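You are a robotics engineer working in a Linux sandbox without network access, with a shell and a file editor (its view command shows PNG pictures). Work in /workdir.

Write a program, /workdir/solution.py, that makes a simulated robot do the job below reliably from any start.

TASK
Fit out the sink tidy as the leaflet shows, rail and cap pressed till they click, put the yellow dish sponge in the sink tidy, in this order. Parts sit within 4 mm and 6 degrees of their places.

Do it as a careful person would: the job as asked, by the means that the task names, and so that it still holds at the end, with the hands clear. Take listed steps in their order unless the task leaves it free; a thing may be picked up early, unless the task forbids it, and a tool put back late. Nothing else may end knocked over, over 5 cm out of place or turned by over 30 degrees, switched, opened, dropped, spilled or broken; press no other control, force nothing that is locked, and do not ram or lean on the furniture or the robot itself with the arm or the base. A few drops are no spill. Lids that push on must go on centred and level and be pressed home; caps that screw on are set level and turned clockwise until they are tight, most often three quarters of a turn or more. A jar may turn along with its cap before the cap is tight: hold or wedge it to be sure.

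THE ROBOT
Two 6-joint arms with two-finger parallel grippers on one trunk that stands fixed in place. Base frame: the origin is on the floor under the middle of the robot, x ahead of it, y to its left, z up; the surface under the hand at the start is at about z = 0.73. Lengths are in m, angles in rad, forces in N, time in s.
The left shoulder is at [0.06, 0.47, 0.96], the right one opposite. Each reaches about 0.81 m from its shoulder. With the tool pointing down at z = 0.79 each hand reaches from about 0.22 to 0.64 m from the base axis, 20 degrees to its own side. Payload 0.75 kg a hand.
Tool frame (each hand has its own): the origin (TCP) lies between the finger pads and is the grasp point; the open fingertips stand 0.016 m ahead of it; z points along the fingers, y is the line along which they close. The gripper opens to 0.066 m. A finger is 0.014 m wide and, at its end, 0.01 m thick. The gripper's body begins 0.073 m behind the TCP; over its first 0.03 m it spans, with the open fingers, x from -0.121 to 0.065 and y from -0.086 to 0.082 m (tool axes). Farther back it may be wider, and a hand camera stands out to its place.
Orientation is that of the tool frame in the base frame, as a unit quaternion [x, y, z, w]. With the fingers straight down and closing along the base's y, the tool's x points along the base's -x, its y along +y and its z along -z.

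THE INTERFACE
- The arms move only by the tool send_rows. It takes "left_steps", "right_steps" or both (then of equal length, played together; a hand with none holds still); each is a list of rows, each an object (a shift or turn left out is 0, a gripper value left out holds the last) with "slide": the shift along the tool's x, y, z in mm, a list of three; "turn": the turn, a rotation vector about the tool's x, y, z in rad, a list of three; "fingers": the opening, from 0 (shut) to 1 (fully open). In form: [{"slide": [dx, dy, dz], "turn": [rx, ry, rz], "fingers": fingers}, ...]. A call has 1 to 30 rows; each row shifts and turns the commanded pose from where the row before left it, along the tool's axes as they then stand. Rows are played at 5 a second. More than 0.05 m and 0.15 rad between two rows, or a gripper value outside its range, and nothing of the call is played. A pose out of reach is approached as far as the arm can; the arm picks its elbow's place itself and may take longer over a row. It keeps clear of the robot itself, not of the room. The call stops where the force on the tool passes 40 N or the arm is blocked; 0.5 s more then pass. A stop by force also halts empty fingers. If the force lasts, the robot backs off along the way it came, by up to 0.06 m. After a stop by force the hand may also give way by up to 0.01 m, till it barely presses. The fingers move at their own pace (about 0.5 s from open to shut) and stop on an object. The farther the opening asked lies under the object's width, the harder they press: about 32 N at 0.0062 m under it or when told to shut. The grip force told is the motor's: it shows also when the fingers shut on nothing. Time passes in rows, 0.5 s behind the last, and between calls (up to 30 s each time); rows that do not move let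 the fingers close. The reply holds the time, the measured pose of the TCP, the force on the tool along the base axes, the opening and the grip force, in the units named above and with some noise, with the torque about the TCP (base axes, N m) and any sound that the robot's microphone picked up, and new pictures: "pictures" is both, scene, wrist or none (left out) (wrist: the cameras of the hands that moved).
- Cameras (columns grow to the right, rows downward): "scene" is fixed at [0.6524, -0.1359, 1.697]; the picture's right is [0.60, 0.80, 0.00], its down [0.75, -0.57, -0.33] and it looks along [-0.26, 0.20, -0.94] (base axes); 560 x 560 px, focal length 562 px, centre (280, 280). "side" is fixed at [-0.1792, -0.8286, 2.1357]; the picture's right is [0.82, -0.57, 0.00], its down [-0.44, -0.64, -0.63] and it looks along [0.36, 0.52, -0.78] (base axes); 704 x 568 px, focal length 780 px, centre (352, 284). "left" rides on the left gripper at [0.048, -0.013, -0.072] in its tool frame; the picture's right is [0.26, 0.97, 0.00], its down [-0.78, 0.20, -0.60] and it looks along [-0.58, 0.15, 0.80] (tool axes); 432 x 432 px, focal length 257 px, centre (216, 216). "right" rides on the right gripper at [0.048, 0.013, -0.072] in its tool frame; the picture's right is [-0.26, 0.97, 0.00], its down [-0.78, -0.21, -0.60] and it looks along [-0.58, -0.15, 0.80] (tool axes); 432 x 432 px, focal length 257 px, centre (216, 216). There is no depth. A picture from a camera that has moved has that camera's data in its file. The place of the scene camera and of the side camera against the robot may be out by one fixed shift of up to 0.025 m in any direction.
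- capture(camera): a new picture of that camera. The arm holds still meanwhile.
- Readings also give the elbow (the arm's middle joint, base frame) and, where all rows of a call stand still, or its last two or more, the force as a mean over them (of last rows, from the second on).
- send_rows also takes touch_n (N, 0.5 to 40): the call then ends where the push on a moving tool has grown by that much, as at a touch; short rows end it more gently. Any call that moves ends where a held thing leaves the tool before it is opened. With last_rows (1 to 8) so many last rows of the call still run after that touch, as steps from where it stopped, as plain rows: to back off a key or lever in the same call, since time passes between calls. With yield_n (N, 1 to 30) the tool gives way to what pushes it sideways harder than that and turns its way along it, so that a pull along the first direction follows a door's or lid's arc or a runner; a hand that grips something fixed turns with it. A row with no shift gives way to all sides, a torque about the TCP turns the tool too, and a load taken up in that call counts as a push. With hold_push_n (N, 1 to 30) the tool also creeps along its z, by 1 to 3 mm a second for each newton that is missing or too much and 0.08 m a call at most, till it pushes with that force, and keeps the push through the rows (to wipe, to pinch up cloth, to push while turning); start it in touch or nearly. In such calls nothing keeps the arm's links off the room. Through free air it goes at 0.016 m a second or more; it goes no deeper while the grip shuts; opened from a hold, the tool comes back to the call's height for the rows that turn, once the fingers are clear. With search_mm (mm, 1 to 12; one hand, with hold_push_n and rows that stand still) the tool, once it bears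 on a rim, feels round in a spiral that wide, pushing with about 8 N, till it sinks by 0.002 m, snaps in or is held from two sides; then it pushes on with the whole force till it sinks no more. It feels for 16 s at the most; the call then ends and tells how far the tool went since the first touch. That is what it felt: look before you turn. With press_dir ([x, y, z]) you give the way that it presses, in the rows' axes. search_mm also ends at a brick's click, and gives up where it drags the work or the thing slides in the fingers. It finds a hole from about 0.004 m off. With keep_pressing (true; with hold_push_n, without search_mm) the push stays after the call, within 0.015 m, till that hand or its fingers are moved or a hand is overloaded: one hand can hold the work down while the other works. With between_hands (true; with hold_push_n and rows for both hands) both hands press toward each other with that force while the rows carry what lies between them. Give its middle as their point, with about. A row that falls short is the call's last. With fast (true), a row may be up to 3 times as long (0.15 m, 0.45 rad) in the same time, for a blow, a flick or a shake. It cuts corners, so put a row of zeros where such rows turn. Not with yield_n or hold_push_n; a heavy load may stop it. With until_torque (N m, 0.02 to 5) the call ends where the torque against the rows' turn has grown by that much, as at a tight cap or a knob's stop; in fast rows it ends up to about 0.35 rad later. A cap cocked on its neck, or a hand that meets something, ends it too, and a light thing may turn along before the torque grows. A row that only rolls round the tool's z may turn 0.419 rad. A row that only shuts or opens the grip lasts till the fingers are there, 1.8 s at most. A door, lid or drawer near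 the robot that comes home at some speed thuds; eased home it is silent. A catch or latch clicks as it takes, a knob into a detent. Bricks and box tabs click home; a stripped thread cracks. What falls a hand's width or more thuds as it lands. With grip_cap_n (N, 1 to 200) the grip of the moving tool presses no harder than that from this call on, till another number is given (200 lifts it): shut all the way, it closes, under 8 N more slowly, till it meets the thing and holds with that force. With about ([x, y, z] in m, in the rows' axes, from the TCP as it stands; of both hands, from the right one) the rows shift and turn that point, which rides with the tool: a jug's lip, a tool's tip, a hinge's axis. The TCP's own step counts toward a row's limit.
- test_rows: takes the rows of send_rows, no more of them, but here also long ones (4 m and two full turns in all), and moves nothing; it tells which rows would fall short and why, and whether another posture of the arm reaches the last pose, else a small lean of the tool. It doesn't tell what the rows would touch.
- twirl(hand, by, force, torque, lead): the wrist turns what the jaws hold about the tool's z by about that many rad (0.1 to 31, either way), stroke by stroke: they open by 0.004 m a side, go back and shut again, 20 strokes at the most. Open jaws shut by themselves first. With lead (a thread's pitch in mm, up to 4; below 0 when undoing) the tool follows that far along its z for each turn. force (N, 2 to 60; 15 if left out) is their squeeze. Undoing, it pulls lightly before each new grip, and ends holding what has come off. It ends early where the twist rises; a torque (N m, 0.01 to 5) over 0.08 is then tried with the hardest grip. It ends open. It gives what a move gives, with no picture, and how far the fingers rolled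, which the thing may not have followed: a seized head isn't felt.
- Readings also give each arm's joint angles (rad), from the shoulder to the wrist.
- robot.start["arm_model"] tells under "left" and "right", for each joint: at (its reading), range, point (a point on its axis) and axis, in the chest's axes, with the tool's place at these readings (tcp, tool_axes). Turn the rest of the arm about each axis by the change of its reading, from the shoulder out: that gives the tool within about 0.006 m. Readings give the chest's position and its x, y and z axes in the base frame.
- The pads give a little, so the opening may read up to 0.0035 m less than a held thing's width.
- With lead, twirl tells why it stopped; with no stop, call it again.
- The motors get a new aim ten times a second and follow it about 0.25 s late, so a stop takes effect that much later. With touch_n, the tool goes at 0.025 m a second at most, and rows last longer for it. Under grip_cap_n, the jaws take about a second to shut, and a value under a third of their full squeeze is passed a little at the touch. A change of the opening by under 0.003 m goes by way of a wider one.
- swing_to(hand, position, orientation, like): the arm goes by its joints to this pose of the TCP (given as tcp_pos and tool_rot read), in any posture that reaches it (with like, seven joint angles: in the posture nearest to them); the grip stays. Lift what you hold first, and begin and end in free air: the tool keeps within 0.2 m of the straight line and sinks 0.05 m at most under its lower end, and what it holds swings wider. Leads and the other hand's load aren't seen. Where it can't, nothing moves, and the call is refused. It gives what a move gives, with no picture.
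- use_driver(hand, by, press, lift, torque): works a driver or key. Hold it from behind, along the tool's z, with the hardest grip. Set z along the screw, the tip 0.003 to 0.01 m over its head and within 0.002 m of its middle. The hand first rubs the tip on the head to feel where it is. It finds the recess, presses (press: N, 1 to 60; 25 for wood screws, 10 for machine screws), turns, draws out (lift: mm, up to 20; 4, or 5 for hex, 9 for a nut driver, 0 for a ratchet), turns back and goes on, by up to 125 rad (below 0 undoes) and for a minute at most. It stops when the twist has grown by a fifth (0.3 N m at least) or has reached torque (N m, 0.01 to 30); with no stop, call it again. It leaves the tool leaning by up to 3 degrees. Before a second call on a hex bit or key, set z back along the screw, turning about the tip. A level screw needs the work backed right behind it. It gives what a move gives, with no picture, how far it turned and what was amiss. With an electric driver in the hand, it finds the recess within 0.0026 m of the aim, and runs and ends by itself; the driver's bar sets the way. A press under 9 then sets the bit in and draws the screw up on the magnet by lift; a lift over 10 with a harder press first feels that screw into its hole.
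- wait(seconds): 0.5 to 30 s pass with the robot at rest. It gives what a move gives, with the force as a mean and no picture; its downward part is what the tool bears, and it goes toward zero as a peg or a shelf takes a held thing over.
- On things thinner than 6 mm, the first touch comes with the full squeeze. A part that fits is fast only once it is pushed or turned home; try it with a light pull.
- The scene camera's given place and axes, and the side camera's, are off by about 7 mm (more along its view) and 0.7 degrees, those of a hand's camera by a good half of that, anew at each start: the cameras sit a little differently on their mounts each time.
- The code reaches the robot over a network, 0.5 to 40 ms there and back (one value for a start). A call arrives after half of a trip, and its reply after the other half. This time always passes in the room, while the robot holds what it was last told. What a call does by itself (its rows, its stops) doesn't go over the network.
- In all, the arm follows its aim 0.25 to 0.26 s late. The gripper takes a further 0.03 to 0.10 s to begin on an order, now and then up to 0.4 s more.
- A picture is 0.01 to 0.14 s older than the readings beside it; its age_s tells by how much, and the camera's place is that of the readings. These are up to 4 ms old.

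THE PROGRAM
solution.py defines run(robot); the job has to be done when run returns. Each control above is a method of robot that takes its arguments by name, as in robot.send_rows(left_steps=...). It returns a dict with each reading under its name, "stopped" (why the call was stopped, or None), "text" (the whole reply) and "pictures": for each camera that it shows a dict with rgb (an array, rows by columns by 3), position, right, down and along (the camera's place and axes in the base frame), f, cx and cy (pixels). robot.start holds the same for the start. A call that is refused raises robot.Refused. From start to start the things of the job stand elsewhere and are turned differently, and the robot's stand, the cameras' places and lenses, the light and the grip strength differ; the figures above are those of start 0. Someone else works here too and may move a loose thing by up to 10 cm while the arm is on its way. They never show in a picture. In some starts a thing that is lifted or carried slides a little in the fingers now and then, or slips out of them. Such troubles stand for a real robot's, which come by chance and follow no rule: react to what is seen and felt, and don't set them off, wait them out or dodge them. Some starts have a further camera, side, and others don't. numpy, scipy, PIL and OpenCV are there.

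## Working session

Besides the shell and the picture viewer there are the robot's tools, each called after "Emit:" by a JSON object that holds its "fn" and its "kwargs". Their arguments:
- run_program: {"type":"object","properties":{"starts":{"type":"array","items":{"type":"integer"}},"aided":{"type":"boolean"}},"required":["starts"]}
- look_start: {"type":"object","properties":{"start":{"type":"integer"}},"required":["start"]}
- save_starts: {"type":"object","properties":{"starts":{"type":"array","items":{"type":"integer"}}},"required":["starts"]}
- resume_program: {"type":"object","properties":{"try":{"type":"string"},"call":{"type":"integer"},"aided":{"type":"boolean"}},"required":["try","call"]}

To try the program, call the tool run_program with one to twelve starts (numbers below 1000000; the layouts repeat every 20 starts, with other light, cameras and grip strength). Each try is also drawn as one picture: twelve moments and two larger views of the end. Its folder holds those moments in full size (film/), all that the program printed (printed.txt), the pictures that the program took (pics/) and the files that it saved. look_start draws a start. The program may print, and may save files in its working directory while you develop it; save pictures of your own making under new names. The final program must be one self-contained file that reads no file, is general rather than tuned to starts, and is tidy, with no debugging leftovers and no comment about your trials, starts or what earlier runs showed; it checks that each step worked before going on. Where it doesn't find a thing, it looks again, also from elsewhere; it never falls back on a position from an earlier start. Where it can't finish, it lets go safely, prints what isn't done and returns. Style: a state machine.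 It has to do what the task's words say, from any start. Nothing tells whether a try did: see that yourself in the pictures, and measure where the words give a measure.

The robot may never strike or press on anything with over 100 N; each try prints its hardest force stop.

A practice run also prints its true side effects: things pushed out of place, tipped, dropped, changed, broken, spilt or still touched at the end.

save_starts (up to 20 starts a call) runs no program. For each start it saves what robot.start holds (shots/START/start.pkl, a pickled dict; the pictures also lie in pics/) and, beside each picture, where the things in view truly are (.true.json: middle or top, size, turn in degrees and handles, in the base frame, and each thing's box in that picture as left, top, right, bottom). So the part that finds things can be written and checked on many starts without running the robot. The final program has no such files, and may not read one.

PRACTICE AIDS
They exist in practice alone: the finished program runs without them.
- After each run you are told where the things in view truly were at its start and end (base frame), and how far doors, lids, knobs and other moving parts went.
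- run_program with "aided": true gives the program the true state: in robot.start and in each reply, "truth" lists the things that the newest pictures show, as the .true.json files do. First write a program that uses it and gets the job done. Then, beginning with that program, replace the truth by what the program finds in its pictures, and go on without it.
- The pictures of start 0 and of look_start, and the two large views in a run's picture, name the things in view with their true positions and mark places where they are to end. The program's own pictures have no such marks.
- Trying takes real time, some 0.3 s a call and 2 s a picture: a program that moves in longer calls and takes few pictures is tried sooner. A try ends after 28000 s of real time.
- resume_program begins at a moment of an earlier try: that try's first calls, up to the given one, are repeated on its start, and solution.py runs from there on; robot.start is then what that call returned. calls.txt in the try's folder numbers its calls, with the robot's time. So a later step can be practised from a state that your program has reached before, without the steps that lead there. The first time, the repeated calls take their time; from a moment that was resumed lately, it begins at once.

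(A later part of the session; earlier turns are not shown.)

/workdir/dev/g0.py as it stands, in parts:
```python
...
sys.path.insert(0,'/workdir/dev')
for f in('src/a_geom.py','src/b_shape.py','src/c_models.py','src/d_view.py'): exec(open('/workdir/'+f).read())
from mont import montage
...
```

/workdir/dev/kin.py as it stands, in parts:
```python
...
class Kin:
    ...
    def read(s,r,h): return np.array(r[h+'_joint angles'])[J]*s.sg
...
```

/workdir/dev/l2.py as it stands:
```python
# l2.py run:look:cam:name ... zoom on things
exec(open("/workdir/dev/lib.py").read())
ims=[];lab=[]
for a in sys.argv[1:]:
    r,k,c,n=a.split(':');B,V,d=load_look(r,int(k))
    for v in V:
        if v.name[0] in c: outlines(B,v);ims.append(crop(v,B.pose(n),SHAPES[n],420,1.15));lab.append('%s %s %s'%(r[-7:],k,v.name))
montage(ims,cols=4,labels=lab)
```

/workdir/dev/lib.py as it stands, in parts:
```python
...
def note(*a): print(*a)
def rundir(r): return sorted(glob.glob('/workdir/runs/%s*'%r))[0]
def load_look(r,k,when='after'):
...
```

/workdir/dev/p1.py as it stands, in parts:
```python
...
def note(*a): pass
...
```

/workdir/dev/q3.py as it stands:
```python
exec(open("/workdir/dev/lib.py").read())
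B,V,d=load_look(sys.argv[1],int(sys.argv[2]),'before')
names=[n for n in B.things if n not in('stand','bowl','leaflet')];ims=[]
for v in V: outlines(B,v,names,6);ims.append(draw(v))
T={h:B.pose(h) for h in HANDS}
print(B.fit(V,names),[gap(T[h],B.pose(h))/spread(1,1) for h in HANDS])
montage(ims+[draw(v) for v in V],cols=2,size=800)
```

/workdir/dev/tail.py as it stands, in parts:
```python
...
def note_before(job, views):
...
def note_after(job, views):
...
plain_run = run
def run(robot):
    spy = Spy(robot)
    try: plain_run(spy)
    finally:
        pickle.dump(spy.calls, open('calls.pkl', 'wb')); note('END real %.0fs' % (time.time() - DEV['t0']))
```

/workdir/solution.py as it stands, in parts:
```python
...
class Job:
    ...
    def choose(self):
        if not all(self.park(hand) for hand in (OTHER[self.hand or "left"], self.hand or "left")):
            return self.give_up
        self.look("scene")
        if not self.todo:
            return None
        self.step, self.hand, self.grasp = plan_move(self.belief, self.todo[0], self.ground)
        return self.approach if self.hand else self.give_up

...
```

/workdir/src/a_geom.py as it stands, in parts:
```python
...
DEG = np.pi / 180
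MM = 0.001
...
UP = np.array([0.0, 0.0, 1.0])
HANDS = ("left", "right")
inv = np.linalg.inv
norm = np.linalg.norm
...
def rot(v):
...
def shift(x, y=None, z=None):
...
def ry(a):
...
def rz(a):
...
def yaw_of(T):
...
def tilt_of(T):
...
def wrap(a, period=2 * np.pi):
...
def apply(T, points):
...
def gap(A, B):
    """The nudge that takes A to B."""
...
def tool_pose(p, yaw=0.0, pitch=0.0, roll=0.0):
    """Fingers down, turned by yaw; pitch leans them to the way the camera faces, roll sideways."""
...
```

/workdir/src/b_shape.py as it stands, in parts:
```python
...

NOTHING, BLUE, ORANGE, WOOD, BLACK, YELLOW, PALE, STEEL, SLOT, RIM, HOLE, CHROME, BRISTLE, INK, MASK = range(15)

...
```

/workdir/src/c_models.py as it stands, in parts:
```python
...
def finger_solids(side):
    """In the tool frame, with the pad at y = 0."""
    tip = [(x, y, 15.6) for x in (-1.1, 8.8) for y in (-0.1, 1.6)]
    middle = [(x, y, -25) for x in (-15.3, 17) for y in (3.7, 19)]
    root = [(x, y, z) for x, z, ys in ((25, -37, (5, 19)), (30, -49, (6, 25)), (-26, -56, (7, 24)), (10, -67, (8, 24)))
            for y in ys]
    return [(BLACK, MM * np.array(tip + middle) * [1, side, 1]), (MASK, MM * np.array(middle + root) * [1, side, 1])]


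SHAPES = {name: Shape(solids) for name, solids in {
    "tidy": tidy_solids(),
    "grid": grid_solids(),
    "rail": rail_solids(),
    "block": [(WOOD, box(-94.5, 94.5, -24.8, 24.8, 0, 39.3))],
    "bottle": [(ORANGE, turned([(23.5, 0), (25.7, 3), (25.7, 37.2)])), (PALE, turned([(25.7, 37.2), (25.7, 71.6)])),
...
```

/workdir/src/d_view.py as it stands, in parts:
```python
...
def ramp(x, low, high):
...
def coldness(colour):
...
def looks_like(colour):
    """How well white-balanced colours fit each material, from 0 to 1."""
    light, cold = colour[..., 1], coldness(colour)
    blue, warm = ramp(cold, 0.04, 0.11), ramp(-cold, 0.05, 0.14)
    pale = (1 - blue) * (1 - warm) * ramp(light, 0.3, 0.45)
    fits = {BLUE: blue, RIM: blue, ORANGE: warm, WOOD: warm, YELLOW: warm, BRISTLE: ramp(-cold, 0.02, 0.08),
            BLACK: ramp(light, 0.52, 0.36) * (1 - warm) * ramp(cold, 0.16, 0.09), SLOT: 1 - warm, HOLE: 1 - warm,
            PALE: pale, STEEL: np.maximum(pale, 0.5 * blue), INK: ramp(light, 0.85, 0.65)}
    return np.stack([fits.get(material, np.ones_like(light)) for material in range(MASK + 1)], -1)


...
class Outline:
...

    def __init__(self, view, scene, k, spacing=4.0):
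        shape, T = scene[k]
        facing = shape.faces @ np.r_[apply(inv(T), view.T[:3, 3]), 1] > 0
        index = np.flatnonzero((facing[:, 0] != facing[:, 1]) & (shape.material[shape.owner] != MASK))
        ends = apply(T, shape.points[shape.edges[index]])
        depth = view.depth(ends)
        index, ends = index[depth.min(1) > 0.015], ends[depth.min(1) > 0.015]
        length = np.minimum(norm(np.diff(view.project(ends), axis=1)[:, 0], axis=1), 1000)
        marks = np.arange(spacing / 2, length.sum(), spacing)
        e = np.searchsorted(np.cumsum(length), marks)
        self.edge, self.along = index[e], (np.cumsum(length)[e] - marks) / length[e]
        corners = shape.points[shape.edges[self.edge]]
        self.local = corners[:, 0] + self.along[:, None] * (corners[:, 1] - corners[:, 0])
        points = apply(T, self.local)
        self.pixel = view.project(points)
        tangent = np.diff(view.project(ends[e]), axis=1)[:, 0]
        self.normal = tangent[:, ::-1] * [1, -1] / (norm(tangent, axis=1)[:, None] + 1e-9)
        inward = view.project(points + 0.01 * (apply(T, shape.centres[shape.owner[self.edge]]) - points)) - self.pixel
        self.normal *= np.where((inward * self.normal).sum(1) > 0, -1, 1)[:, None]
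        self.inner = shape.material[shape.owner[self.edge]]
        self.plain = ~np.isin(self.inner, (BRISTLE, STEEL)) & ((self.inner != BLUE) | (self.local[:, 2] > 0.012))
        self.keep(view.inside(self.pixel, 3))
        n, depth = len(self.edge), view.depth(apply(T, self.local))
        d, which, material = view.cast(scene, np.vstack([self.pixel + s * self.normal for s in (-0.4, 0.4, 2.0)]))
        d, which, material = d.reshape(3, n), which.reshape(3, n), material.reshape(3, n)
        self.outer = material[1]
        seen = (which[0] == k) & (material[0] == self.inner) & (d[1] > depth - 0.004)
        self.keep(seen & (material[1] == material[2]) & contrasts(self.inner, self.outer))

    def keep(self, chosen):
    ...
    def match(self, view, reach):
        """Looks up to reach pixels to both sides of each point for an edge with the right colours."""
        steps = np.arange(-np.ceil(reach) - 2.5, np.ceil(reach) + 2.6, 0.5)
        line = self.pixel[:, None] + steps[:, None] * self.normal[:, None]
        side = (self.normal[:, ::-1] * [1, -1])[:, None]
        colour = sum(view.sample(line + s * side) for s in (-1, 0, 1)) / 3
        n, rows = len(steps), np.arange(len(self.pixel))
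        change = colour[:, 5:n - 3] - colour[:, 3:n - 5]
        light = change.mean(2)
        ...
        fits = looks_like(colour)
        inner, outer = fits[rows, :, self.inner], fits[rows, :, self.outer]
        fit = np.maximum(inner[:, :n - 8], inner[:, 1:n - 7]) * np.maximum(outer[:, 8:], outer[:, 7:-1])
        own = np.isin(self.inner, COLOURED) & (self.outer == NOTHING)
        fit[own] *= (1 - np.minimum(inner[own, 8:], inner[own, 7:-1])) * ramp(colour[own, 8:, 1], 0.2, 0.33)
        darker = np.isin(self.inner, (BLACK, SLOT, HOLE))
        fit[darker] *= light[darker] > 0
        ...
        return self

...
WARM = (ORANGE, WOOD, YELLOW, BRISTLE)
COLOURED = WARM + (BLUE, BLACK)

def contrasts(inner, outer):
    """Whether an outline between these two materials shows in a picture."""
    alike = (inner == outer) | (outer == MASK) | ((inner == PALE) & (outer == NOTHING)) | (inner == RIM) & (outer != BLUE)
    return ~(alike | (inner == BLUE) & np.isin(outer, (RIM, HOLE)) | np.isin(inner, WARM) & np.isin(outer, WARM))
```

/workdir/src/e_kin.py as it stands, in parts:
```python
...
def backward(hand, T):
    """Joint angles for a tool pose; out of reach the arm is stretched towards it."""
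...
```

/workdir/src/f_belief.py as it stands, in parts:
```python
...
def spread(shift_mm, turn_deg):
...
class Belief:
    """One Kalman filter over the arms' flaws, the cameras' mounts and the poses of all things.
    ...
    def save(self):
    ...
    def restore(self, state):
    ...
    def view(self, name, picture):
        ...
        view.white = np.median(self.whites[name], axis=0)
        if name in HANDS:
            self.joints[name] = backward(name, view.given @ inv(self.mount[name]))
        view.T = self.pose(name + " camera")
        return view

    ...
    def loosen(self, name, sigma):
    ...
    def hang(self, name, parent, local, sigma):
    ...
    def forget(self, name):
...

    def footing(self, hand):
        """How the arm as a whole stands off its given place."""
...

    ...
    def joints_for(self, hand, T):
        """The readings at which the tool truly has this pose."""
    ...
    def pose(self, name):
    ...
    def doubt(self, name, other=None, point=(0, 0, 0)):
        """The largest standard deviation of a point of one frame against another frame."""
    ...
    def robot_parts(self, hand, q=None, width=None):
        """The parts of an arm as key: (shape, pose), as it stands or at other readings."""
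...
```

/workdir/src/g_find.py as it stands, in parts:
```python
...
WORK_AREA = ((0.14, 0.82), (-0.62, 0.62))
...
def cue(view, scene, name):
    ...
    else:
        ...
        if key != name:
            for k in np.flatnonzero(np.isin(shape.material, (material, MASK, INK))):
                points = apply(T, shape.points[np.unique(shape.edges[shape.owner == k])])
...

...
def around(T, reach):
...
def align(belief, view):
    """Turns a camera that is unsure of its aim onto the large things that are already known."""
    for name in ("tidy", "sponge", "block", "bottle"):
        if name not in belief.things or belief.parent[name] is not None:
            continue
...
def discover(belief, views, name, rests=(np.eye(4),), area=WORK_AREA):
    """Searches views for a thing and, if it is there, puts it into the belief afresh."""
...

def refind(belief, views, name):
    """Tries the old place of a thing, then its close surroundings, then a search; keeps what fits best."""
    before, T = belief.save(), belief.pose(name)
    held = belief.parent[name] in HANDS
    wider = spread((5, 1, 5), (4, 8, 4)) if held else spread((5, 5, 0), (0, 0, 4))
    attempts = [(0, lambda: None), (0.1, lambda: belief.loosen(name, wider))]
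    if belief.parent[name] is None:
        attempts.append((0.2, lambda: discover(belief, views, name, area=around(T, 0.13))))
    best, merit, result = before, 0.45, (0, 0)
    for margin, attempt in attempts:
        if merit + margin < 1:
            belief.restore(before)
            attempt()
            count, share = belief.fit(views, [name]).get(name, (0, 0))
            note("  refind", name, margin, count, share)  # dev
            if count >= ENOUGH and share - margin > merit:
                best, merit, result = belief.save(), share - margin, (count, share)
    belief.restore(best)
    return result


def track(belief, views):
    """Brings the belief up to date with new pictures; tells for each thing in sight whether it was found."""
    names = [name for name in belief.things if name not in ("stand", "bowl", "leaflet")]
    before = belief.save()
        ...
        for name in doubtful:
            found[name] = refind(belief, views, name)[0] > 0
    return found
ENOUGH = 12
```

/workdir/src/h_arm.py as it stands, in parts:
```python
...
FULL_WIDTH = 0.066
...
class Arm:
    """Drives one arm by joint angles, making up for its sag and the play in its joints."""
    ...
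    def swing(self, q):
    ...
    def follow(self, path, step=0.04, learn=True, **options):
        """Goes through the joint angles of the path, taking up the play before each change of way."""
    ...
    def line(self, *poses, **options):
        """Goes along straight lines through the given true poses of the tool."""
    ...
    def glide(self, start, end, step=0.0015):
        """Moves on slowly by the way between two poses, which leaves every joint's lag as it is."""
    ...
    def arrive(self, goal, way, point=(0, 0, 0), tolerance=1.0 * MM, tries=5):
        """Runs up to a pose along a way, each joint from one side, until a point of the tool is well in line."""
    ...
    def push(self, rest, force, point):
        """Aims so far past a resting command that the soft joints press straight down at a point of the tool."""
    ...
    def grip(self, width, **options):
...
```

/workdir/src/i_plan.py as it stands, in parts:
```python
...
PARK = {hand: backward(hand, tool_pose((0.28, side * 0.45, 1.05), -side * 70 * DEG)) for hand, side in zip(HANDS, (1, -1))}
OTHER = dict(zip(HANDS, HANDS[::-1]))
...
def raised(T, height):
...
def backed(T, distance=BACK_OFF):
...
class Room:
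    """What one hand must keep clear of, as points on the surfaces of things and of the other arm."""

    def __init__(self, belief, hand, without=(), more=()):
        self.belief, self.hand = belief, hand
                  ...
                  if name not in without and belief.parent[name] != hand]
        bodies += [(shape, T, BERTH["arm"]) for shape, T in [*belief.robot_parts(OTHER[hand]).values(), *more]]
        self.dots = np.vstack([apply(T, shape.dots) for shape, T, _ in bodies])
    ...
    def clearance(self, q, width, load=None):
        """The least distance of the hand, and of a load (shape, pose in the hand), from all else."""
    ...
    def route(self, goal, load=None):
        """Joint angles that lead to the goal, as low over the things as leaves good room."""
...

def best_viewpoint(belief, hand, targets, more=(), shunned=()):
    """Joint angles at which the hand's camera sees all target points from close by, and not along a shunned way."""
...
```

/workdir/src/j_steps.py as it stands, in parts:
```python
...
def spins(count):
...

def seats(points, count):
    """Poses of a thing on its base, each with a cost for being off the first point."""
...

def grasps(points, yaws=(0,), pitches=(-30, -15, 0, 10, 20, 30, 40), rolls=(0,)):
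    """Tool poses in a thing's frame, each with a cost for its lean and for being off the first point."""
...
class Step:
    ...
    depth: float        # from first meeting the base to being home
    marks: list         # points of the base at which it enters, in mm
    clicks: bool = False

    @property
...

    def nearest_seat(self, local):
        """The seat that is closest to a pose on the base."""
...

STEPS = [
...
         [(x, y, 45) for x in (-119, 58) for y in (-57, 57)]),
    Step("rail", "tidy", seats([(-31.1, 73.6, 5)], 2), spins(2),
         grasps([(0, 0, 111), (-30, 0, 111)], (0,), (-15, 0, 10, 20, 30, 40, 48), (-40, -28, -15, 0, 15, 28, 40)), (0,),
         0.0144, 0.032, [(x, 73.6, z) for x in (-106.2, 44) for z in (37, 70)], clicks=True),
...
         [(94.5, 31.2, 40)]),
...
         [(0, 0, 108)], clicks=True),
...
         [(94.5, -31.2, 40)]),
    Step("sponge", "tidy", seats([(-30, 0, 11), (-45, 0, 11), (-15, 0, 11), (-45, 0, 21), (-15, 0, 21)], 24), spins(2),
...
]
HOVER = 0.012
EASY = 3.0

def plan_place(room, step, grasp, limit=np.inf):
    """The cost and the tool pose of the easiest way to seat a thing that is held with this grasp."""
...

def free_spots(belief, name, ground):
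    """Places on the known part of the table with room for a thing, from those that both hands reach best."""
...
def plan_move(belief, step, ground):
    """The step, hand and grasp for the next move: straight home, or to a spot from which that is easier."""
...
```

View /workdir/v/m.png

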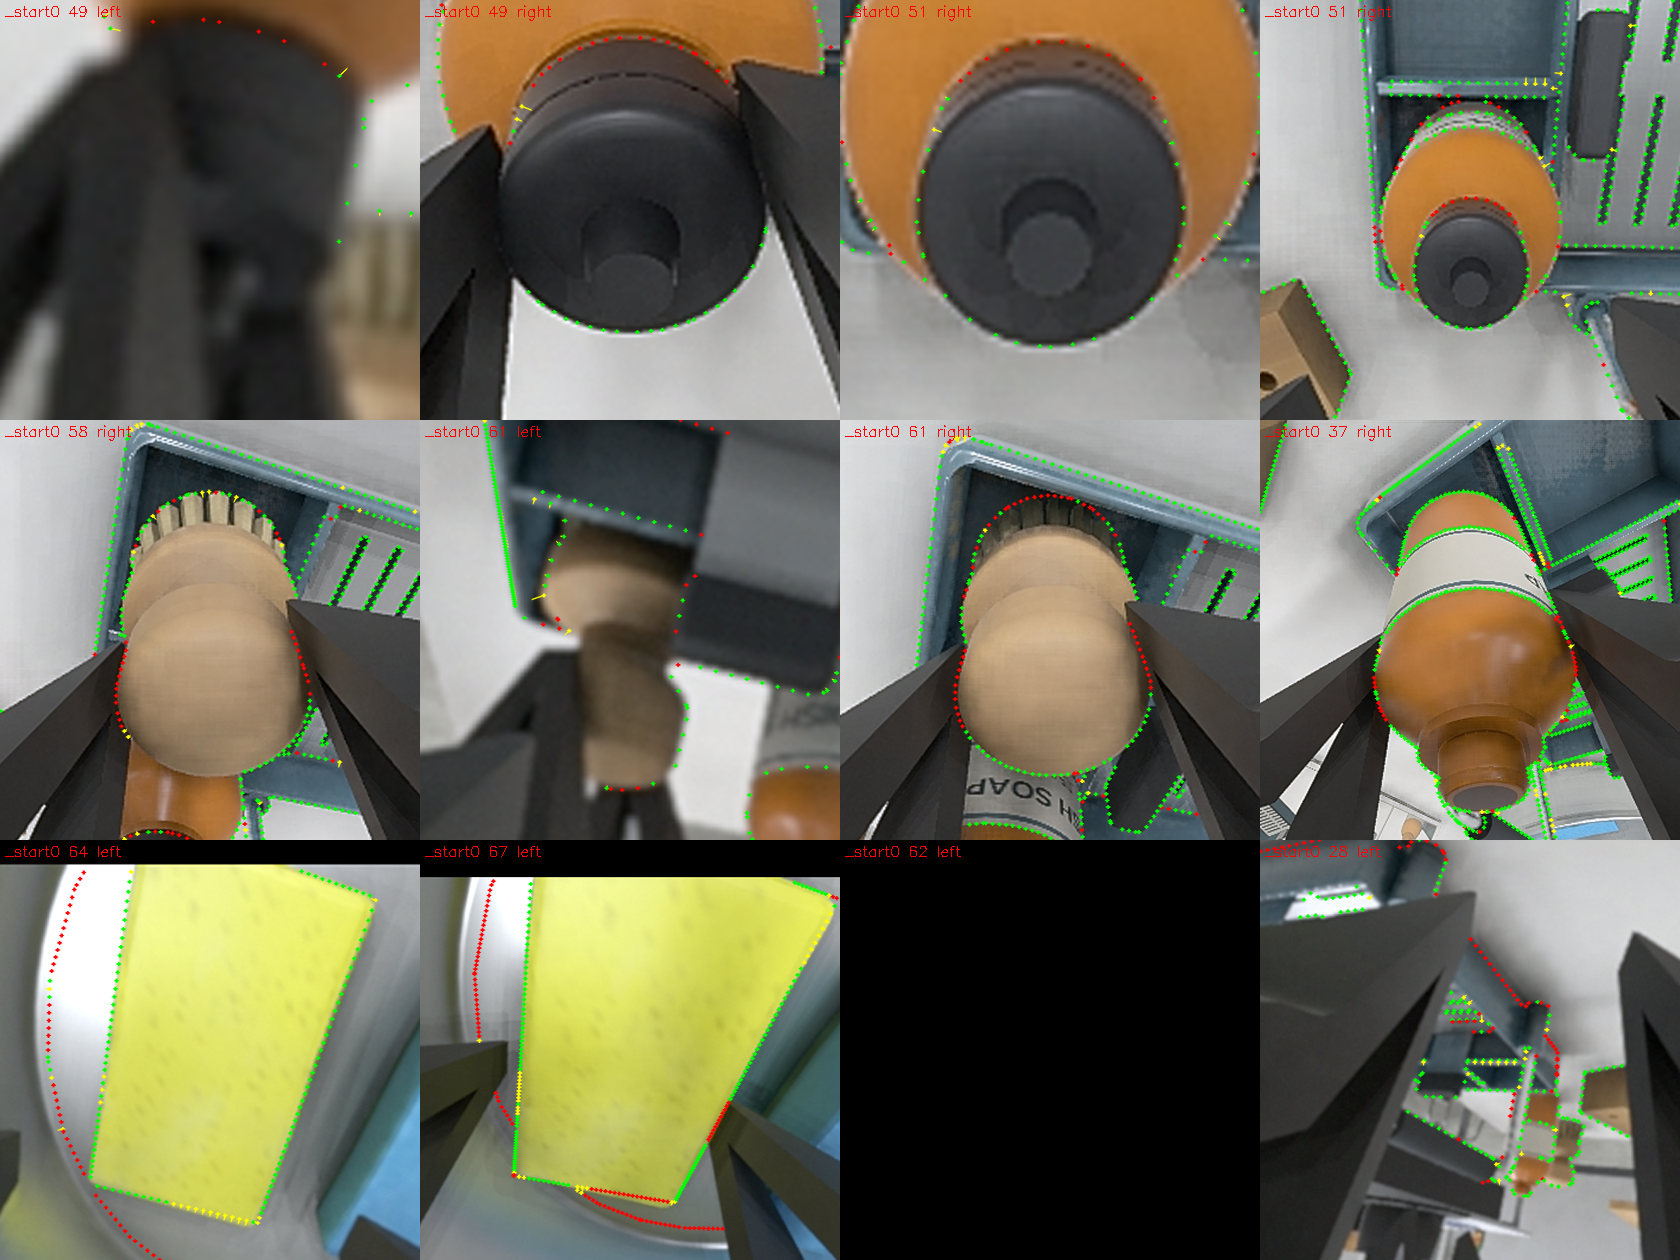

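```bash
cd /workdir
python3 - <<'E'
def sub(p,*pairs):
    s=open(p).read()
    for a,b in pairs:
        assert a in s,(p,a)
        s=s.replace(a,b)
    open(p,'w').write(s)
def cut(p,a,b,new):
    s=open(p).read();i=s.index(a);j=s.index(b,i) if b else len(s);open(p,'w').write(s[:i]+new+s[j:])
open('dev/ed.py','w').write('''def sub(p,*pairs):
    s=open(p).read()
    for a,b in pairs:
        assert a in s,(p,a)
        s=s.replace(a,b)
    open(p,'w').write(s)
def cut(p,a,b,new):
    s=open(p).read();i=s.index(a);j=s.index(b,i) if b else len(s);open(p,'w').write(s[:i]+new+s[j:])
''')
sub('src/b_shape.py',('BRISTLE, INK, MASK = range(15)','BRISTLE, INK, FINGER, MASK = range(16)'))
sub('src/c_models.py',('[(BLACK, MM * np.array(tip + middle)','[(FINGER, MM * np.array(tip + middle)'))
sub('src/d_view.py',
('''    fits = {BLUE: blue, RIM: blue, ORANGE: warm, WOOD: warm, YELLOW: warm, BRISTLE: ramp(-cold, 0.02, 0.08),
            BLACK: ramp(light, 0.52, 0.36) * (1 - warm) * ramp(cold, 0.16, 0.09), SLOT: 1 - warm, HOLE: 1 - warm,
''','''    black = ramp(light, 0.52, 0.36) * (1 - warm) * ramp(cold, 0.16, 0.09)
    fits = {BLUE: blue, RIM: blue, ORANGE: warm, WOOD: warm, YELLOW: warm, BRISTLE: ramp(-cold, 0.02, 0.08),
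            BLACK: black, FINGER: black, SLOT: 1 - warm, HOLE: 1 - warm,
'''),
('def __init__(self, view, scene, k, spacing=4.0):','def __init__(self, view, scene, k):'),
('        marks = np.arange(spacing / 2','        spacing = np.clip(length.sum() / 40, 2, 4)\n        marks = np.arange(spacing / 2'),
('for s in (-0.4, 0.4, 2.0)]))','for s in (-0.4, 0.4, 2, -2)]))'),
('d.reshape(3, n), which.reshape(3, n), material.reshape(3, n)','d.reshape(4, n), which.reshape(4, n), material.reshape(4, n)'),
('''        self.keep(seen & (material[1]''','''        seen &= (which[3] == k) | (d[3] > depth)
        self.keep(seen & (material[1]'''),
('''        fit = np.maximum(inner[:, :n - 8]''','''        glossy = (self.inner == BLACK) & (self.outer == ORANGE)
        inner[glossy] = ramp(-coldness(colour[glossy]), 0.4, 0.25)
        fit = np.maximum(inner[:, :n - 8]'''),
('(BLACK, SLOT, HOLE))','(BLACK, FINGER, SLOT, HOLE))'),
('WARM + (BLUE, BLACK)','WARM + (BLUE, BLACK, FINGER)'),
('''    alike = (inner == outer) | (outer == MASK) | ((inner == PALE) & (outer == NOTHING)) | (inner == RIM) & (outer != BLUE)
    return ~(alike | (inner == BLUE) & np.isin(outer, (RIM, HOLE)) | np.isin(inner, WARM) & np.isin(outer, WARM))
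''','''    return ~((inner == outer) | np.isin(outer, (FINGER, MASK)) | np.isin(inner, WARM) & np.isin(outer, WARM)
             | (inner == PALE) & (outer == NOTHING) | (inner == FINGER) & (outer == BLACK)
             | (inner == RIM) & (outer != BLUE) | (inner == BLUE) & np.isin(outer, (RIM, HOLE)))
'''))
sub('src/g_find.py',('(material, MASK, INK))','(material, FINGER, MASK, INK))'))
sub('src/f_belief.py',('''        if name in HANDS:
            self.joints[name] = backward(name, view.given @ inv(self.mount[name]))
''',''))
cut('src/g_find.py','def refind(','def track(','''def refind(belief, views, name):
    """Tries the old place of a thing, then its close surroundings, then a search; tells whether one of them fits."""
    before, T = belief.save(), belief.pose(name)
    wider = spread((5, 1, 5), (4, 8, 4)) if belief.parent[name] in HANDS else spread((5, 5, 0), (0, 0, 4))
    best, merit = None, 0.45
    for margin, sigma in ((0, np.zeros(6)), (0.12, wider)):
        belief.loosen(name, sigma)
        count, share = belief.fit(views, [name]).get(name, (0, 0))
        note("  refind", name, margin, count, share)  # dev
        if count >= ENOUGH and share - margin > merit:
            best, merit = belief.save(), share - margin
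        belief.restore(before)
    if merit < 0.55 and belief.parent[name] is None and any(view.name == "scene" for view in views):
        if discover(belief, views, name, area=around(T, 0.13)):
            note("  moved", name, gap(T, belief.pose(name)) / spread(1, 1))  # dev
            return True
    belief.restore(best or before)
    return best is not None


''')
sub('src/g_find.py',('refind(belief, views, name)[0] > 0','refind(belief, views, name)'))
cut('src/j_steps.py','def seats(','def grasps(','''def seats(points, count, tilts=(0,), half_length=0):
    """Poses of a thing on its base, each with a cost for being tilted or off the first point."""
    return [((norm(np.subtract(point, points[0])) / 32) ** 2 + (tilt / 25) ** 2,
             shift(MM * (point + UP * half_length * abs(np.sin(tilt * DEG)))) @ spin @ pose(ry(tilt * DEG)))
            for point, spin, tilt in product(points, spins(count), tilts)]


''')
sub('src/j_steps.py',('(-31.1, 73.6, 5)','(-31.1, 73.6, 7.5)'),('0.0144, 0.032,','0.0144, 0.0295,'),
('''    marks: list         # points of the base at which it enters, in mm
    clicks: bool = False
''','''    play: float         # how well it has to be aimed
    clicks: bool = False
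    squeeze: float = 200
'''))
cut('src/j_steps.py','STEPS = [','HOVER','''STEPS = [
    Step("grid", "tidy", seats([(-31.1, 0, 5)], 2), spins(2), grasps([(87, 0, 53)], (90, -90)), (1, 2), 0.0116, 0.031, 1.2 * MM),
    Step("rail", "tidy", seats([(-31.1, 73.6, 7.5)], 2), spins(2),
         grasps([(0, 0, 111), (-30, 0, 111)], (0,), (-15, 0, 10, 20, 30, 40, 48), (-40, -28, -15, 0, 15, 28, 40)), (0,),
         0.0144, 0.0295, 1.0 * MM, clicks=True),
    Step("bottle", "tidy", seats([(94.5, 31.2, 5)], 24), spins(24), grasps([(0, 0, 68), (0, 0, 80)]), (2,), 0.0514, 0.031, 1.2 * MM),
    Step("cap", "bottle", seats([(0, 0, 97.5)], 24), spins(24), grasps([(0, 0, 19)]), (2,), 0.0272, 0.0095, 1.0 * MM, clicks=True),
    Step("brush", "tidy", seats([(94.5, -31.2, 5)], 24), spins(24), grasps([(0, 0, 70)]), (2,), 0.0374, 0.031, 1.2 * MM),
    Step("sponge", "tidy", seats([(-31, 0, 12), (-45, 0, 12), (-15, 0, 12), (-45, 0, 22), (-15, 0, 22)], 24, (0, -25, 25), 43),
         spins(2), grasps([(0, 0, 29), (-15, 0, 29), (15, 0, 29)]), (0, 2), 0.054, 0.024, 4 * MM, squeeze=8),
]
''')
E
./py dev/g6.py 2>&1 | cut -c1-200 | grep -v '^ ' ; ./py dev/p1.py 11 19 14 1 3 9
```

```text
1 7.5 9.6s ['100', '100', '51', '98'] lea 20.2/2 off [ 2.03 -4.52 -0.22] tid 0.0/-0 blo 1.1/-0 spo 2.2/0 bow 3.6/0 gri 1.4/-0 bot 0.2/0 bru 0.9/0 cap 1.0/0 
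0 8.8 11.2s ['90', '74', '60', '100'] off [-1.88 -1.98 -0.51] tid 0.0/0 blo 0.6/-0 spo 3.2/1 bow 2.7/0 gri 1.2/0 bot 0.8/0 bru 0.3/0 cap 1.5/0 
2 4.8 7.1s ['100', '92', '79', '96'] lea 10.5/0 off [ 1.37 -3.37 -0.27] tid 0.0/-0 blo 0.9/0 spo 1.9/0 bow 5.4/0 gri 0.7/0 bot 1.1/0 bru 1.4/0 cap 1.9/0 
3 5.3 7.9s ['100', '96', '49', '95'] lea 16.7/0 off [ 0.4  -2.45 -0.43] tid 0.0/0 blo 1.2/-0 spo 3.1/-0 bow 2.2/0 gri 0.9/-0 bot 2.4/0 bru 2.9/0 cap 1.7/0 
4 5.1 7.5s ['98', '61', '67', '96'] off [-3.01  3.09 -0.44] tid 0.0/-0 blo 0.7/0 spo 3.3/1 bow 4.8/0 gri 2.1/1 bot 1.1/0 bru 0.8/0 cap 0.1/0 
5 6.3 8.4s ['86', '56', '52', '91'] off [-3.19  1.87 -0.28] tid 0.0/0 blo 1.4/0 spo 1.6/-1 bow 2.5/0 gri 0.7/0 bot 1.7/0 bru 1.3/0 cap 1.4/0 
6 7.4 10.1s ['94', '57', '73', '90'] off [ 2.71  0.72 -0.25] tid 0.0/0 blo 0.3/0 spo 2.8/0 bow 2.8/0 gri 1.2/-0 bot 0.2/0 bru 1.0/0 cap 1.0/0 
7 5.7 7.7s ['100', '71', '58', '98'] lea 19.0/3 off [-2.66  0.38 -0.14] tid 0.0/0 blo 0.5/-0 spo 1.0/0 bow 3.0/0 gri 0.7/-0 bot 0.5/0 bru 0.7/0 cap 0.6/0 
9 4.7 7.1s ['100', '100', '80', '96'] lea 13.0/2 off [ 2.81 -1.28 -0.03] tid 0.0/1 blo 2.9/0 spo 1.2/1 bow 5.0/0 gri 2.0/1 bot 2.6/0 bru 3.3/0 cap 3.1/0 
8 6.8 9.6s ['100', '60', '53', '98'] lea 9.4/-1 off [ 0.66 -0.55 -0.51] tid 0.0/0 blo 1.5/-0 spo 0.3/-1 bow 0.6/0 gri 0.6/-1 bot 1.5/0 bru 0.8/0 cap 2.1/0 
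10 5.7 8.6s ['95', '71', '52', '95'] off [ 2.8  -0.22 -0.34] tid 0.0/-1 blo 2.0/-0 spo 4.5/0 gri 2.2/-1 bot 1.8/0 bru 1.9/0 cap 2.2/0 
11 5.9 8.3s ['100', '66', '69', '95'] lea 12.3/0 off [-1.93 -0.88 -0.56] tid 0.0/-0 blo 1.3/0 spo 3.6/0 bow 5.4/0 gri 0.5/0 bot 2.2/0 bru 2.0/0 cap 3.0/0 
12 5.6 7.7s ['100', '64', '83', '97'] lea 8.0/0 off [-3.02 -0.2  -0.4 ] tid 0.0/0 blo 1.0/-0 spo 2.1/0 bow 3.7/0 gri 0.8/0 bot 1.6/0 bru 1.3/0 cap 1.0/0 
13 5.9 8.0s ['100', '88', '96', '100'] lea 4.8/1 off [-3.05  2.72 -0.17] tid 0.0/-0 blo 1.6/0 spo 0.5/1 bow 3.9/0 gri 0.4/1 bot 1.5/0 bru 1.5/0 cap 1.7/0 
14 5.5 8.1s ['90', '64', '49', '94'] off [ 1.96 -3.47 -0.35] tid 0.0/-0 blo 1.2/-1 spo 3.1/0 gri 1.1/-0 bot 1.6/0 bru 1.7/0 cap 1.4/0 
15 4.7 7.0s ['100', '98', '67', '97'] lea 12.7/3 off [-4.11  0.93 -0.28] tid 0.0/-0 blo 0.6/-0 spo 1.5/0 bow 3.0/0 gri 0.4/0 bot 0.9/0 bru 0.6/0 cap 1.0/0 
16 5.2 6.9s ['100', '60', '53', '95'] lea 11.5/0 off [-1.9  -1.86 -0.13] tid 0.0/-0 blo 0.7/-0 spo 2.1/0 bow 3.4/0 gri 1.0/0 bot 0.7/0 bru 0.8/0 cap 0.8/0 
17 5.2 7.1s ['100', '66', '73', '100'] lea 14.6/0 off [-1.07 -1.6  -0.23] tid 0.0/0 blo 0.2/-0 spo 1.3/1 bow 2.6/0 gri 0.4/-1 bot 0.8/0 bru 1.1/0 cap 0.6/0 
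18 4.7 6.4s ['100', '88', '92', '100'] lea 9.8/3 off [ 2.07  0.77 -0.16] tid 0.0/-0 blo 1.7/1 spo 1.0/1 bow 3.8/0 gri 1.1/1 bot 1.7/0 bru 1.9/0 cap 2.0/0 
19 4.7 6.6s ['95', '59', '61', '100'] off [-2.59  1.09 -0.25] tid 0.0/1 blo 1.4/1 spo 2.3/1 bow 4.6/0 gri 0.4/0 bot 1.0/0 bru 1.0/0 cap 1.2/0 
11 10s bru r p-15 0.0/35+0.8/8 | spo l p0 0.0/10+2.7/12
19 22s gri l p-30 0.9/16+1.0/9 | bot r p10 0.0/43+0.6/12 | cap r p-15 0.0/22+0.6/8 | bru->[0.56 0.  ] r p40 0.0/50+0.7/31 | bru l p30 1.2/28+0.6/11 | spo l p0 0.0/9+2.7/12
14 13s gri l p-30 0.1/15+0.4/9 | bot r p-30 0.0/32+1.4/6 | cap r p-30 0.0/18+0.6/9 | bru->[ 0.54 -0.  ] r p30 0.0/34+0.7/35 | bru l p30 0.7/29+0.7/11 | spo l p0 0.0/9+1.8/12
3 3s gri r p-30 0.0/13+0.9/9 | spo l p0 0.0/10+1.5/13
1 6s gri r p-15 0.9/33+0.6/7 | spo l p0 0.0/10+1.5/13
9 3s spo l p0 0.0/9+1.5/13
```

```bash
cd /workdir && cat > src/k_job.py <<'E'
# ---------------------------------------------------------------- the job

THINGS = ("leaflet", "tidy", "block", "sponge", "bowl", "grid", "bottle", "brush", "cap")
LOOKOUTS = [(hand, backward(hand, tool_pose((0.36, side * y, 1.0), 0, -15 * DEG)))
            for y in (0.08, 0.3) for hand, side in zip(HANDS[::-1], (-1, 1))]
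MOST_VISITS = 12


def squared(step, local, grip_point):
    """A thing's pose in the hand once the fingers have drawn it to their middle and turned it square."""
    for axis in step.square:
        way = local[:3, axis]
        local = pose(rot(np.cross(way, way * [1, 0, 1]))) @ local
    return shift(0, -apply(local, grip_point)[1], 0) @ local


class Job:
    """The state machine: each state does its part, checks it and returns the next state."""

    def __init__(self, robot):
        self.robot, self.belief = robot, Belief(robot.start)
        self.arms = {hand: Arm(robot, self.belief, hand) for hand in HANDS}
        self.step, self.hand = STEPS[0], "left"
        self.grasp = self.seat = self.origin = self.ground = None
        self.clicked = set()

    def run(self):
        state, visits = self.survey, Counter()
        while state:
            visits[self.step.name, state] += 1
            note("STATE", state.__name__, self.step.name, self.hand)  # dev
            state = state() if visits[self.step.name, state] <= MOST_VISITS else self.give_up()
        left = [step.name for step in self.pending()]
        print("Not done: " + ", ".join(left) if left else "The tidy is fitted out and the sponge is in it.")

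    # ---- what the states share

    @property
    def arm(self):
        return self.arms[self.hand]

    @property
    def in_hand(self):
        return self.belief.local[self.step.name]

    def holding(self):
        return 0.55 * self.step.width < self.arm.width < self.step.width + 0.004

    def pending(self):
        return [step for step in STEPS if not step.is_home(self.belief) or step.clicks and step.name not in self.clicked]

    def capture(self, *cameras):
        self.belief.take(self.robot.wait(seconds=0.5))
        return [self.belief.view(name, self.robot.capture(camera=name)["pictures"][name]) for name in cameras]

    def look(self, *cameras):
        for name in self.belief.things:
            if self.belief.parent[name] in HANDS:
                self.belief.loosen(name, spread((0.5, 0.1, 0.5), (0.5, 0.7, 0.3)))
            elif name != "stand":
                self.belief.loosen(name, spread((0.15, 0.15, 0), (0, 0, 0.1)))
        views = self.capture(*cameras)
        note_before(self, views)  # dev
        found = track(self.belief, views)
        note_after(self, views)  # dev
        return found

    def travel(self, hand, q):
        """Takes a hand, with what it holds, through free air to these joint angles."""
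        load = next(((SHAPES[name], self.belief.local[name]) for name in self.belief.things
                     if self.belief.parent[name] == hand), None)
        if abs(q - self.arms[hand].q).max() < 0.05:
            return True
        path = Room(self.belief, hand).route(q, load)
        return path is not None and self.arms[hand].follow(path, step=0.025 if load else 0.04, rest=2)

    def park(self):
        return all([self.travel(hand, PARK[hand]) for hand in (self.hand, OTHER[self.hand])])

    def home_pose(self, height=0.0):
        """The tool pose that has the held thing so far above its seat."""
        return raised(self.belief.pose(self.step.base) @ self.seat @ inv(self.in_hand), height)

    def misfit(self):
        """How the held thing stands off its seat."""
        return gap(self.belief.pose(self.step.base) @ self.seat, self.belief.pose(self.step.name))

    def sink(self, height):
        """Lowers the held thing to a height over its seat; tells how far short it stays."""
        self.arm.glide(self.arm.pose, raised(self.arm.pose, height - self.misfit()[2]))
        note("sink", height / MM, self.misfit() / spread(1, 1))  # dev
        return self.misfit()[2] - height

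    # ---- states

    def survey(self):
        """Clears the view, and finds out how the hand cameras sit from where they see the fingers."""
        for hand, arm in self.arms.items():
            arm.swing(PARK[hand])
        for view in self.capture(*HANDS):
            self.belief.fit([view], [(view.name, "finger+"), (view.name, "finger-")])
        return self.seek

    def seek(self):
        """Searches for the things whose place is not known, from more and more viewpoints."""
        belief = self.belief
        for hand, q in [(None, None)] + LOOKOUTS:
            if not (self.park() and (hand is None or self.travel(hand, q))):
                continue
            scene, *close = self.capture("scene", *HANDS)
            note_before(self, [scene] + close)  # dev
            for views in ([scene], close):
                for view in views:
                    align(belief, view)
                    belief.fit([view], belief.trackable())
                for name in THINGS:
                    if name not in belief.things and (name != "bowl" or "sponge" in belief.things):
                        discover(belief, views, name, area=around(belief.pose("sponge"), 0.1) if name == "bowl" else WORK_AREA)
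            note_after(self, [scene] + close)  # dev
            if all(name in belief.things for name in ["tidy"] + [step.name for step in STEPS]):
                if self.ground is None:
                    self.ground = known_ground(belief)
                return self.choose
        return self.give_up

    def choose(self):
        """Checks all things with the hands out of the way, and plans the next move."""
        if not self.park():
            return self.give_up
        found = self.look("scene")
        missing = [name for name in found if not found[name] and self.belief.parent[name] is None]
        for name in missing:
            self.belief.forget(name)
        if missing:
            return self.seek
        if not self.pending():
            return None
        step, hand, self.grasp = plan_move(self.belief, self.pending()[0], self.ground)
        if hand is None:
            return self.give_up
        self.step, self.hand = step, hand
        return self.approach

    def approach(self):
        """Goes to a hand's width from the thing and sees whether it is still there."""
        belief, step = self.belief, self.step
        goal = belief.pose(step.name) @ self.grasp
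        if not (self.arm.grip(step.wide) and self.travel(self.hand, belief.joints_for(self.hand, backed(goal)))):
            return self.choose
        found = self.look(self.hand, "scene")
        moved = norm(gap(goal, belief.pose(step.name) @ self.grasp) * [1, 1, 1, 0.1, 0.1, 0.1])
        return self.line_up if found.get(step.name) and moved < 0.015 else self.choose

    def line_up(self):
        """Brings the open fingers in line with the thing."""
        belief, step = self.belief, self.step
        goal = backed(belief.pose(step.name) @ self.grasp, NEAR)
        if not (self.arm.arrive(goal, goal[:3, 2], tolerance=1.5 * MM, tries=3) and self.look(self.hand).get(step.name)):
            return self.retreat
        off = (inv(self.arm.pose) @ belief.pose(step.name) @ self.grasp)[:2, 3]
        return self.take if norm(off) < 2.5 * MM else self.line_up if norm(off) < 0.015 else self.retreat

    def take(self):
        """Goes around the thing and shuts the fingers on it."""
        belief, step, arm = self.belief, self.step, self.arm
        arm.glide(arm.pose, backed(arm.pose, -(inv(arm.pose) @ belief.pose(step.name) @ self.grasp)[2, 3]), 0.004)
        found = self.look(self.hand)
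        local = inv(arm.pose) @ belief.pose(step.name)
        note("before shut", gap(np.eye(4), local @ self.grasp) / spread(1, 1))  # dev
        if found.get(step.name) is False or norm((local @ self.grasp)[:3, 3]) > 5 * MM:
            return self.retreat
        arm.grip(0, grip_cap_n=step.squeeze)
        note("width", arm.width / MM)  # dev
        if not self.holding():
            return self.retreat
        self.origin = (belief.parent[step.name], belief.local[step.name])
        belief.hang(step.name, self.hand, squared(step, local, self.grasp[:3, 3]), spread((1, 0.3, 1), (1, 1.5, 0.7)))
        return self.lift

    def retreat(self):
        self.arm.grip(self.step.wide)
        self.arm.line(backed(self.arm.pose), step=0.01, learn=False)
        return self.choose

    def lift(self):
        self.arm.line(raised(self.arm.pose, 0.05), step=0.008, rest=2)
        if not self.holding():
            return self.recover
        if self.origin[0]:
            self.belief.loosen(self.origin[0], spread((2, 2, 0), (0, 0, 1)))
        self.look(self.hand, "scene")
        return self.carry

    def carry(self):
        """Takes the thing to just above its seat."""
        belief, step = self.belief, self.step
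        _, goal = plan_place(Room(belief, self.hand), step, inv(self.in_hand))
        if goal is None:
            return self.give_up
        self.seat = inv(belief.pose(step.base)) @ goal @ self.in_hand
        arrived = self.travel(self.hand, belief.joints_for(self.hand, self.home_pose(step.depth + HOVER)))
        if not self.holding():
            return self.recover
        self.look(self.hand, "scene")
        return self.aim if arrived and norm(self.misfit()[:2]) < 0.02 else self.carry

    def aim(self):
        """Lines the thing up with its seat until the pictures agree."""
        step = self.step
        self.arm.arrive(self.home_pose(step.depth + 0.004), -UP, self.in_hand[:3, 3], step.play)
        if not self.holding():
            return self.recover
        found = self.look(self.hand)
        note("aimed", self.misfit() / spread(1, 1), "doubt", self.belief.doubt(step.name, step.base) / MM)  # dev
        if found.get(step.base) is False or norm(self.misfit()[:2]) > 0.02:
            self.look(self.hand, "scene")
            return self.carry
        return self.insert if norm(self.misfit() * [1, 1, 0.3, 0.05, 0.05, 0.05]) < 1.6 * step.play else self.aim

    def insert(self):
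        """Lowers the thing, first just far enough to feel whether it catches on a rim."""
        step = self.step
        self.arm.heard = []
        entered = self.sink(step.depth - 0.009) < 0.0065
        if entered:
            self.sink(-0.001)
        if not self.holding():
            return self.recover
        self.look(self.hand)
        note("   seen", self.misfit() / spread(1, 1))  # dev
        if entered and step.clicks:
            return self.press
        return self.release if entered and self.misfit()[2] < 2 * step.play + 0.001 else self.withdraw

    def press(self):
        """Presses harder and harder until the part clicks."""
        step, arm = self.step, self.arm
        rest = arm.command
        for force in (4, 8, 12, 16, 20, 24):
            pressed = arm.push(rest, force, self.in_hand[:3, 3])
            note("press", force, self.misfit() / spread(1, 1), arm.reply[self.hand + "_mean force"], arm.heard)  # dev
            if not pressed or "snap" in "".join(arm.heard):
                break
        if pressed:
            arm.push(rest, 0, self.in_hand[:3, 3])
        self.look(self.hand)
        note("   seen", self.misfit() / spread(1, 1))  # dev
        if "snap" in "".join(arm.heard):
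            self.clicked.add(step.name)
            return self.release
        return self.withdraw

    def withdraw(self):
        """Lifts a thing that caught, for another try."""
        self.arm.line(raised(self.arm.pose, self.step.depth + HOVER - self.misfit()[2]), step=0.004, learn=False)
        if not self.holding():
            return self.recover
        self.look(self.hand, "scene")
        return self.aim

    def release(self):
        belief, step, arm = self.belief, self.step, self.arm
        local = inv(belief.pose(step.base)) @ belief.pose(step.name)
        arm.grip(step.wide if Room(belief, self.hand).clearance(arm.q, step.wide) > 0.005 else step.loose, grip_cap_n=200)
        rest = pose(rz(yaw_of(local)), [*local[:2, 3], step.seats[0][1][2, 3]])
        belief.hang(step.name, step.base, rest, spread((1.5, 1.5, 1), 1.5) * step.play / MM)
        arm.line(backed(arm.pose), step=0.01, rest=2)
        return self.check

    def check(self):
        """Sees where the thing has come to stand."""
        step = self.step
        if step.base:
            self.belief.loosen(step.base, spread((1, 1, 0), (0, 0, 0.5)))
        found = self.look(self.hand, "scene")
        note("RESULT", step.name, found.get(step.name), self.misfit() / spread(1, 1))  # dev
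        if not found.get(step.name):
            self.belief.forget(step.name)
            return self.seek
        return self.choose

    def recover(self):
        """Finds a thing that has slipped out of the fingers."""
        belief, step = self.belief, self.step
        note("SLIP", belief.pose(step.name)[:3, 3], self.arm.heard)  # dev
        belief.forget(step.name)
        self.arm.line(raised(self.arm.pose, 0.04), step=0.01, learn=False)
        self.arm.grip(FULL_WIDTH, grip_cap_n=200)
        if self.origin[0]:
            belief.hang(step.name, *self.origin, spread(1, 1))
            if not self.look(self.hand, "scene").get(step.name):
                belief.forget(step.name)
        return self.seek

    def give_up(self):
        return None


def run(robot):
    Job(robot).run()
E
python3 - <<'E'
exec(open('dev/ed.py').read())
cut('src/j_steps.py','    def nearest_seat','STEPS = [','''    def is_home(self, belief):
        if self.name not in belief.things or belief.parent[self.name] != self.base:
            return False
        local, (shift_limit, turn_limit) = belief.local[self.name], self.slack
        turn = wrap(yaw_of(local), np.pi) if self.name in ("grid", "rail") else 0
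        return norm(local[:3, 3] - self.seats[0][1][:3, 3]) < shift_limit and np.hypot(tilt_of(local), turn) < turn_limit


''')
sub('src/j_steps.py',('    squeeze: float = 200\n','    squeeze: float = 200\n    slack: tuple = (3.5 * MM, 5 * DEG)\n'),('squeeze=8)','squeeze=8,\n         slack=(35 * MM, 25 * DEG))'),
('HOVER = 0.012\n','HOVER = 0.015\nNEAR = 0.035\n'),
('def free_spots(','''def known_ground(belief):
    """The half-planes around all things' feet, within which there is sure to be table."""
    feet = [apply(belief.pose(name), SHAPES[name].points[SHAPES[name].points[:, 2] < 0.005]) for name in belief.things]
    return ConvexHull(np.vstack(feet)[:, :2]).equations


def free_spots('''))
cut('src/i_plan.py','def best_viewpoint',None,'')
sub('src/i_plan.py',('without=(), more=()','without=()'),('[*belief.robot_parts(OTHER[hand]).values(), *more]','belief.robot_parts(OTHER[hand]).values()'))
sub('src/f_belief.py',('    def footing(','''    def trackable(self):
        return [name for name in self.things if name not in ("stand", "bowl", "leaflet")]

    def footing('''))
sub('src/g_find.py',('names = [name for name in belief.things if name not in ("stand", "bowl", "leaflet")]','names = belief.trackable()'),
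('        if name not in belief.things or belief.parent[name] is not None:','        if name not in belief.things or belief.parent[name] is not None or view.name == "scene":'))
sub('dev/tail.py',("    try: plain_run(spy)\n","    try: plain_run(spy)\n    except Exception:\n        import traceback; note(traceback.format_exc()); raise\n"))
E
cat > dev/sum.py <<'E'
# sum.py run : one line per start
import sys,glob,re
for d in sorted(glob.glob('/workdir/runs/%s*'%sys.argv[1]),key=lambda d:int(d.split('start')[-1])):
    L=[l.split(None,2) for l in open(d+'/log.txt') if re.match(r'\d+ \d+s',l)];out=[];cur=None;aims=0
    for n,t,x in L:
        w=x.split()
        if w[0]=='STATE':
            if w[1]=='approach' and (w[2],w[3])!=cur: cur=(w[2],w[3]);out.append('| %s/%s'%(w[2][:3],w[3][0]))
            if w[1]=='aim': aims+=1
            if w[1]=='insert':
                if aims>2: out.append('aim%d'%aims)
                aims=0
            if w[1] in('withdraw','retreat','give_up') or w[1]=='seek' and int(n)>6: out.append('%s@%s'%(w[1].upper(),n))
        elif w[0] in('SLIP','moved'): out.append('%s@%s%s'%(w[0].upper(),n,' '+w[1] if w[0]=='moved' else ''))
        elif w[0]=='STOPPED' and 'left the tool' not in x: out.append('STOP@%s(%s)'%(n,x[30:70].strip()))
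        elif w[0]=='RESULT':
            v=[float(a) for a in x[x.index('[')+1:x.index(']')].split()];out.append('%.1f%s'%((v[0]**2+v[1]**2+v[2]**2)**.5,'' if w[2]=='True' else '?'))
        elif w[0]=='press' and w[1]!='4' and 'snap' in x: out.append('F'+w[1])
        elif w[0]=='detour' and (not out or out[-1]!='det'): out.append('det')
        elif w[0]=='Traceback': out.append('CRASH')
        elif w[0]=='END': out.append('END %s %s'%(t,w[2]))
    print(d.split('start')[-1],*out)
E
./build dev
```

```text
1600 lines
```

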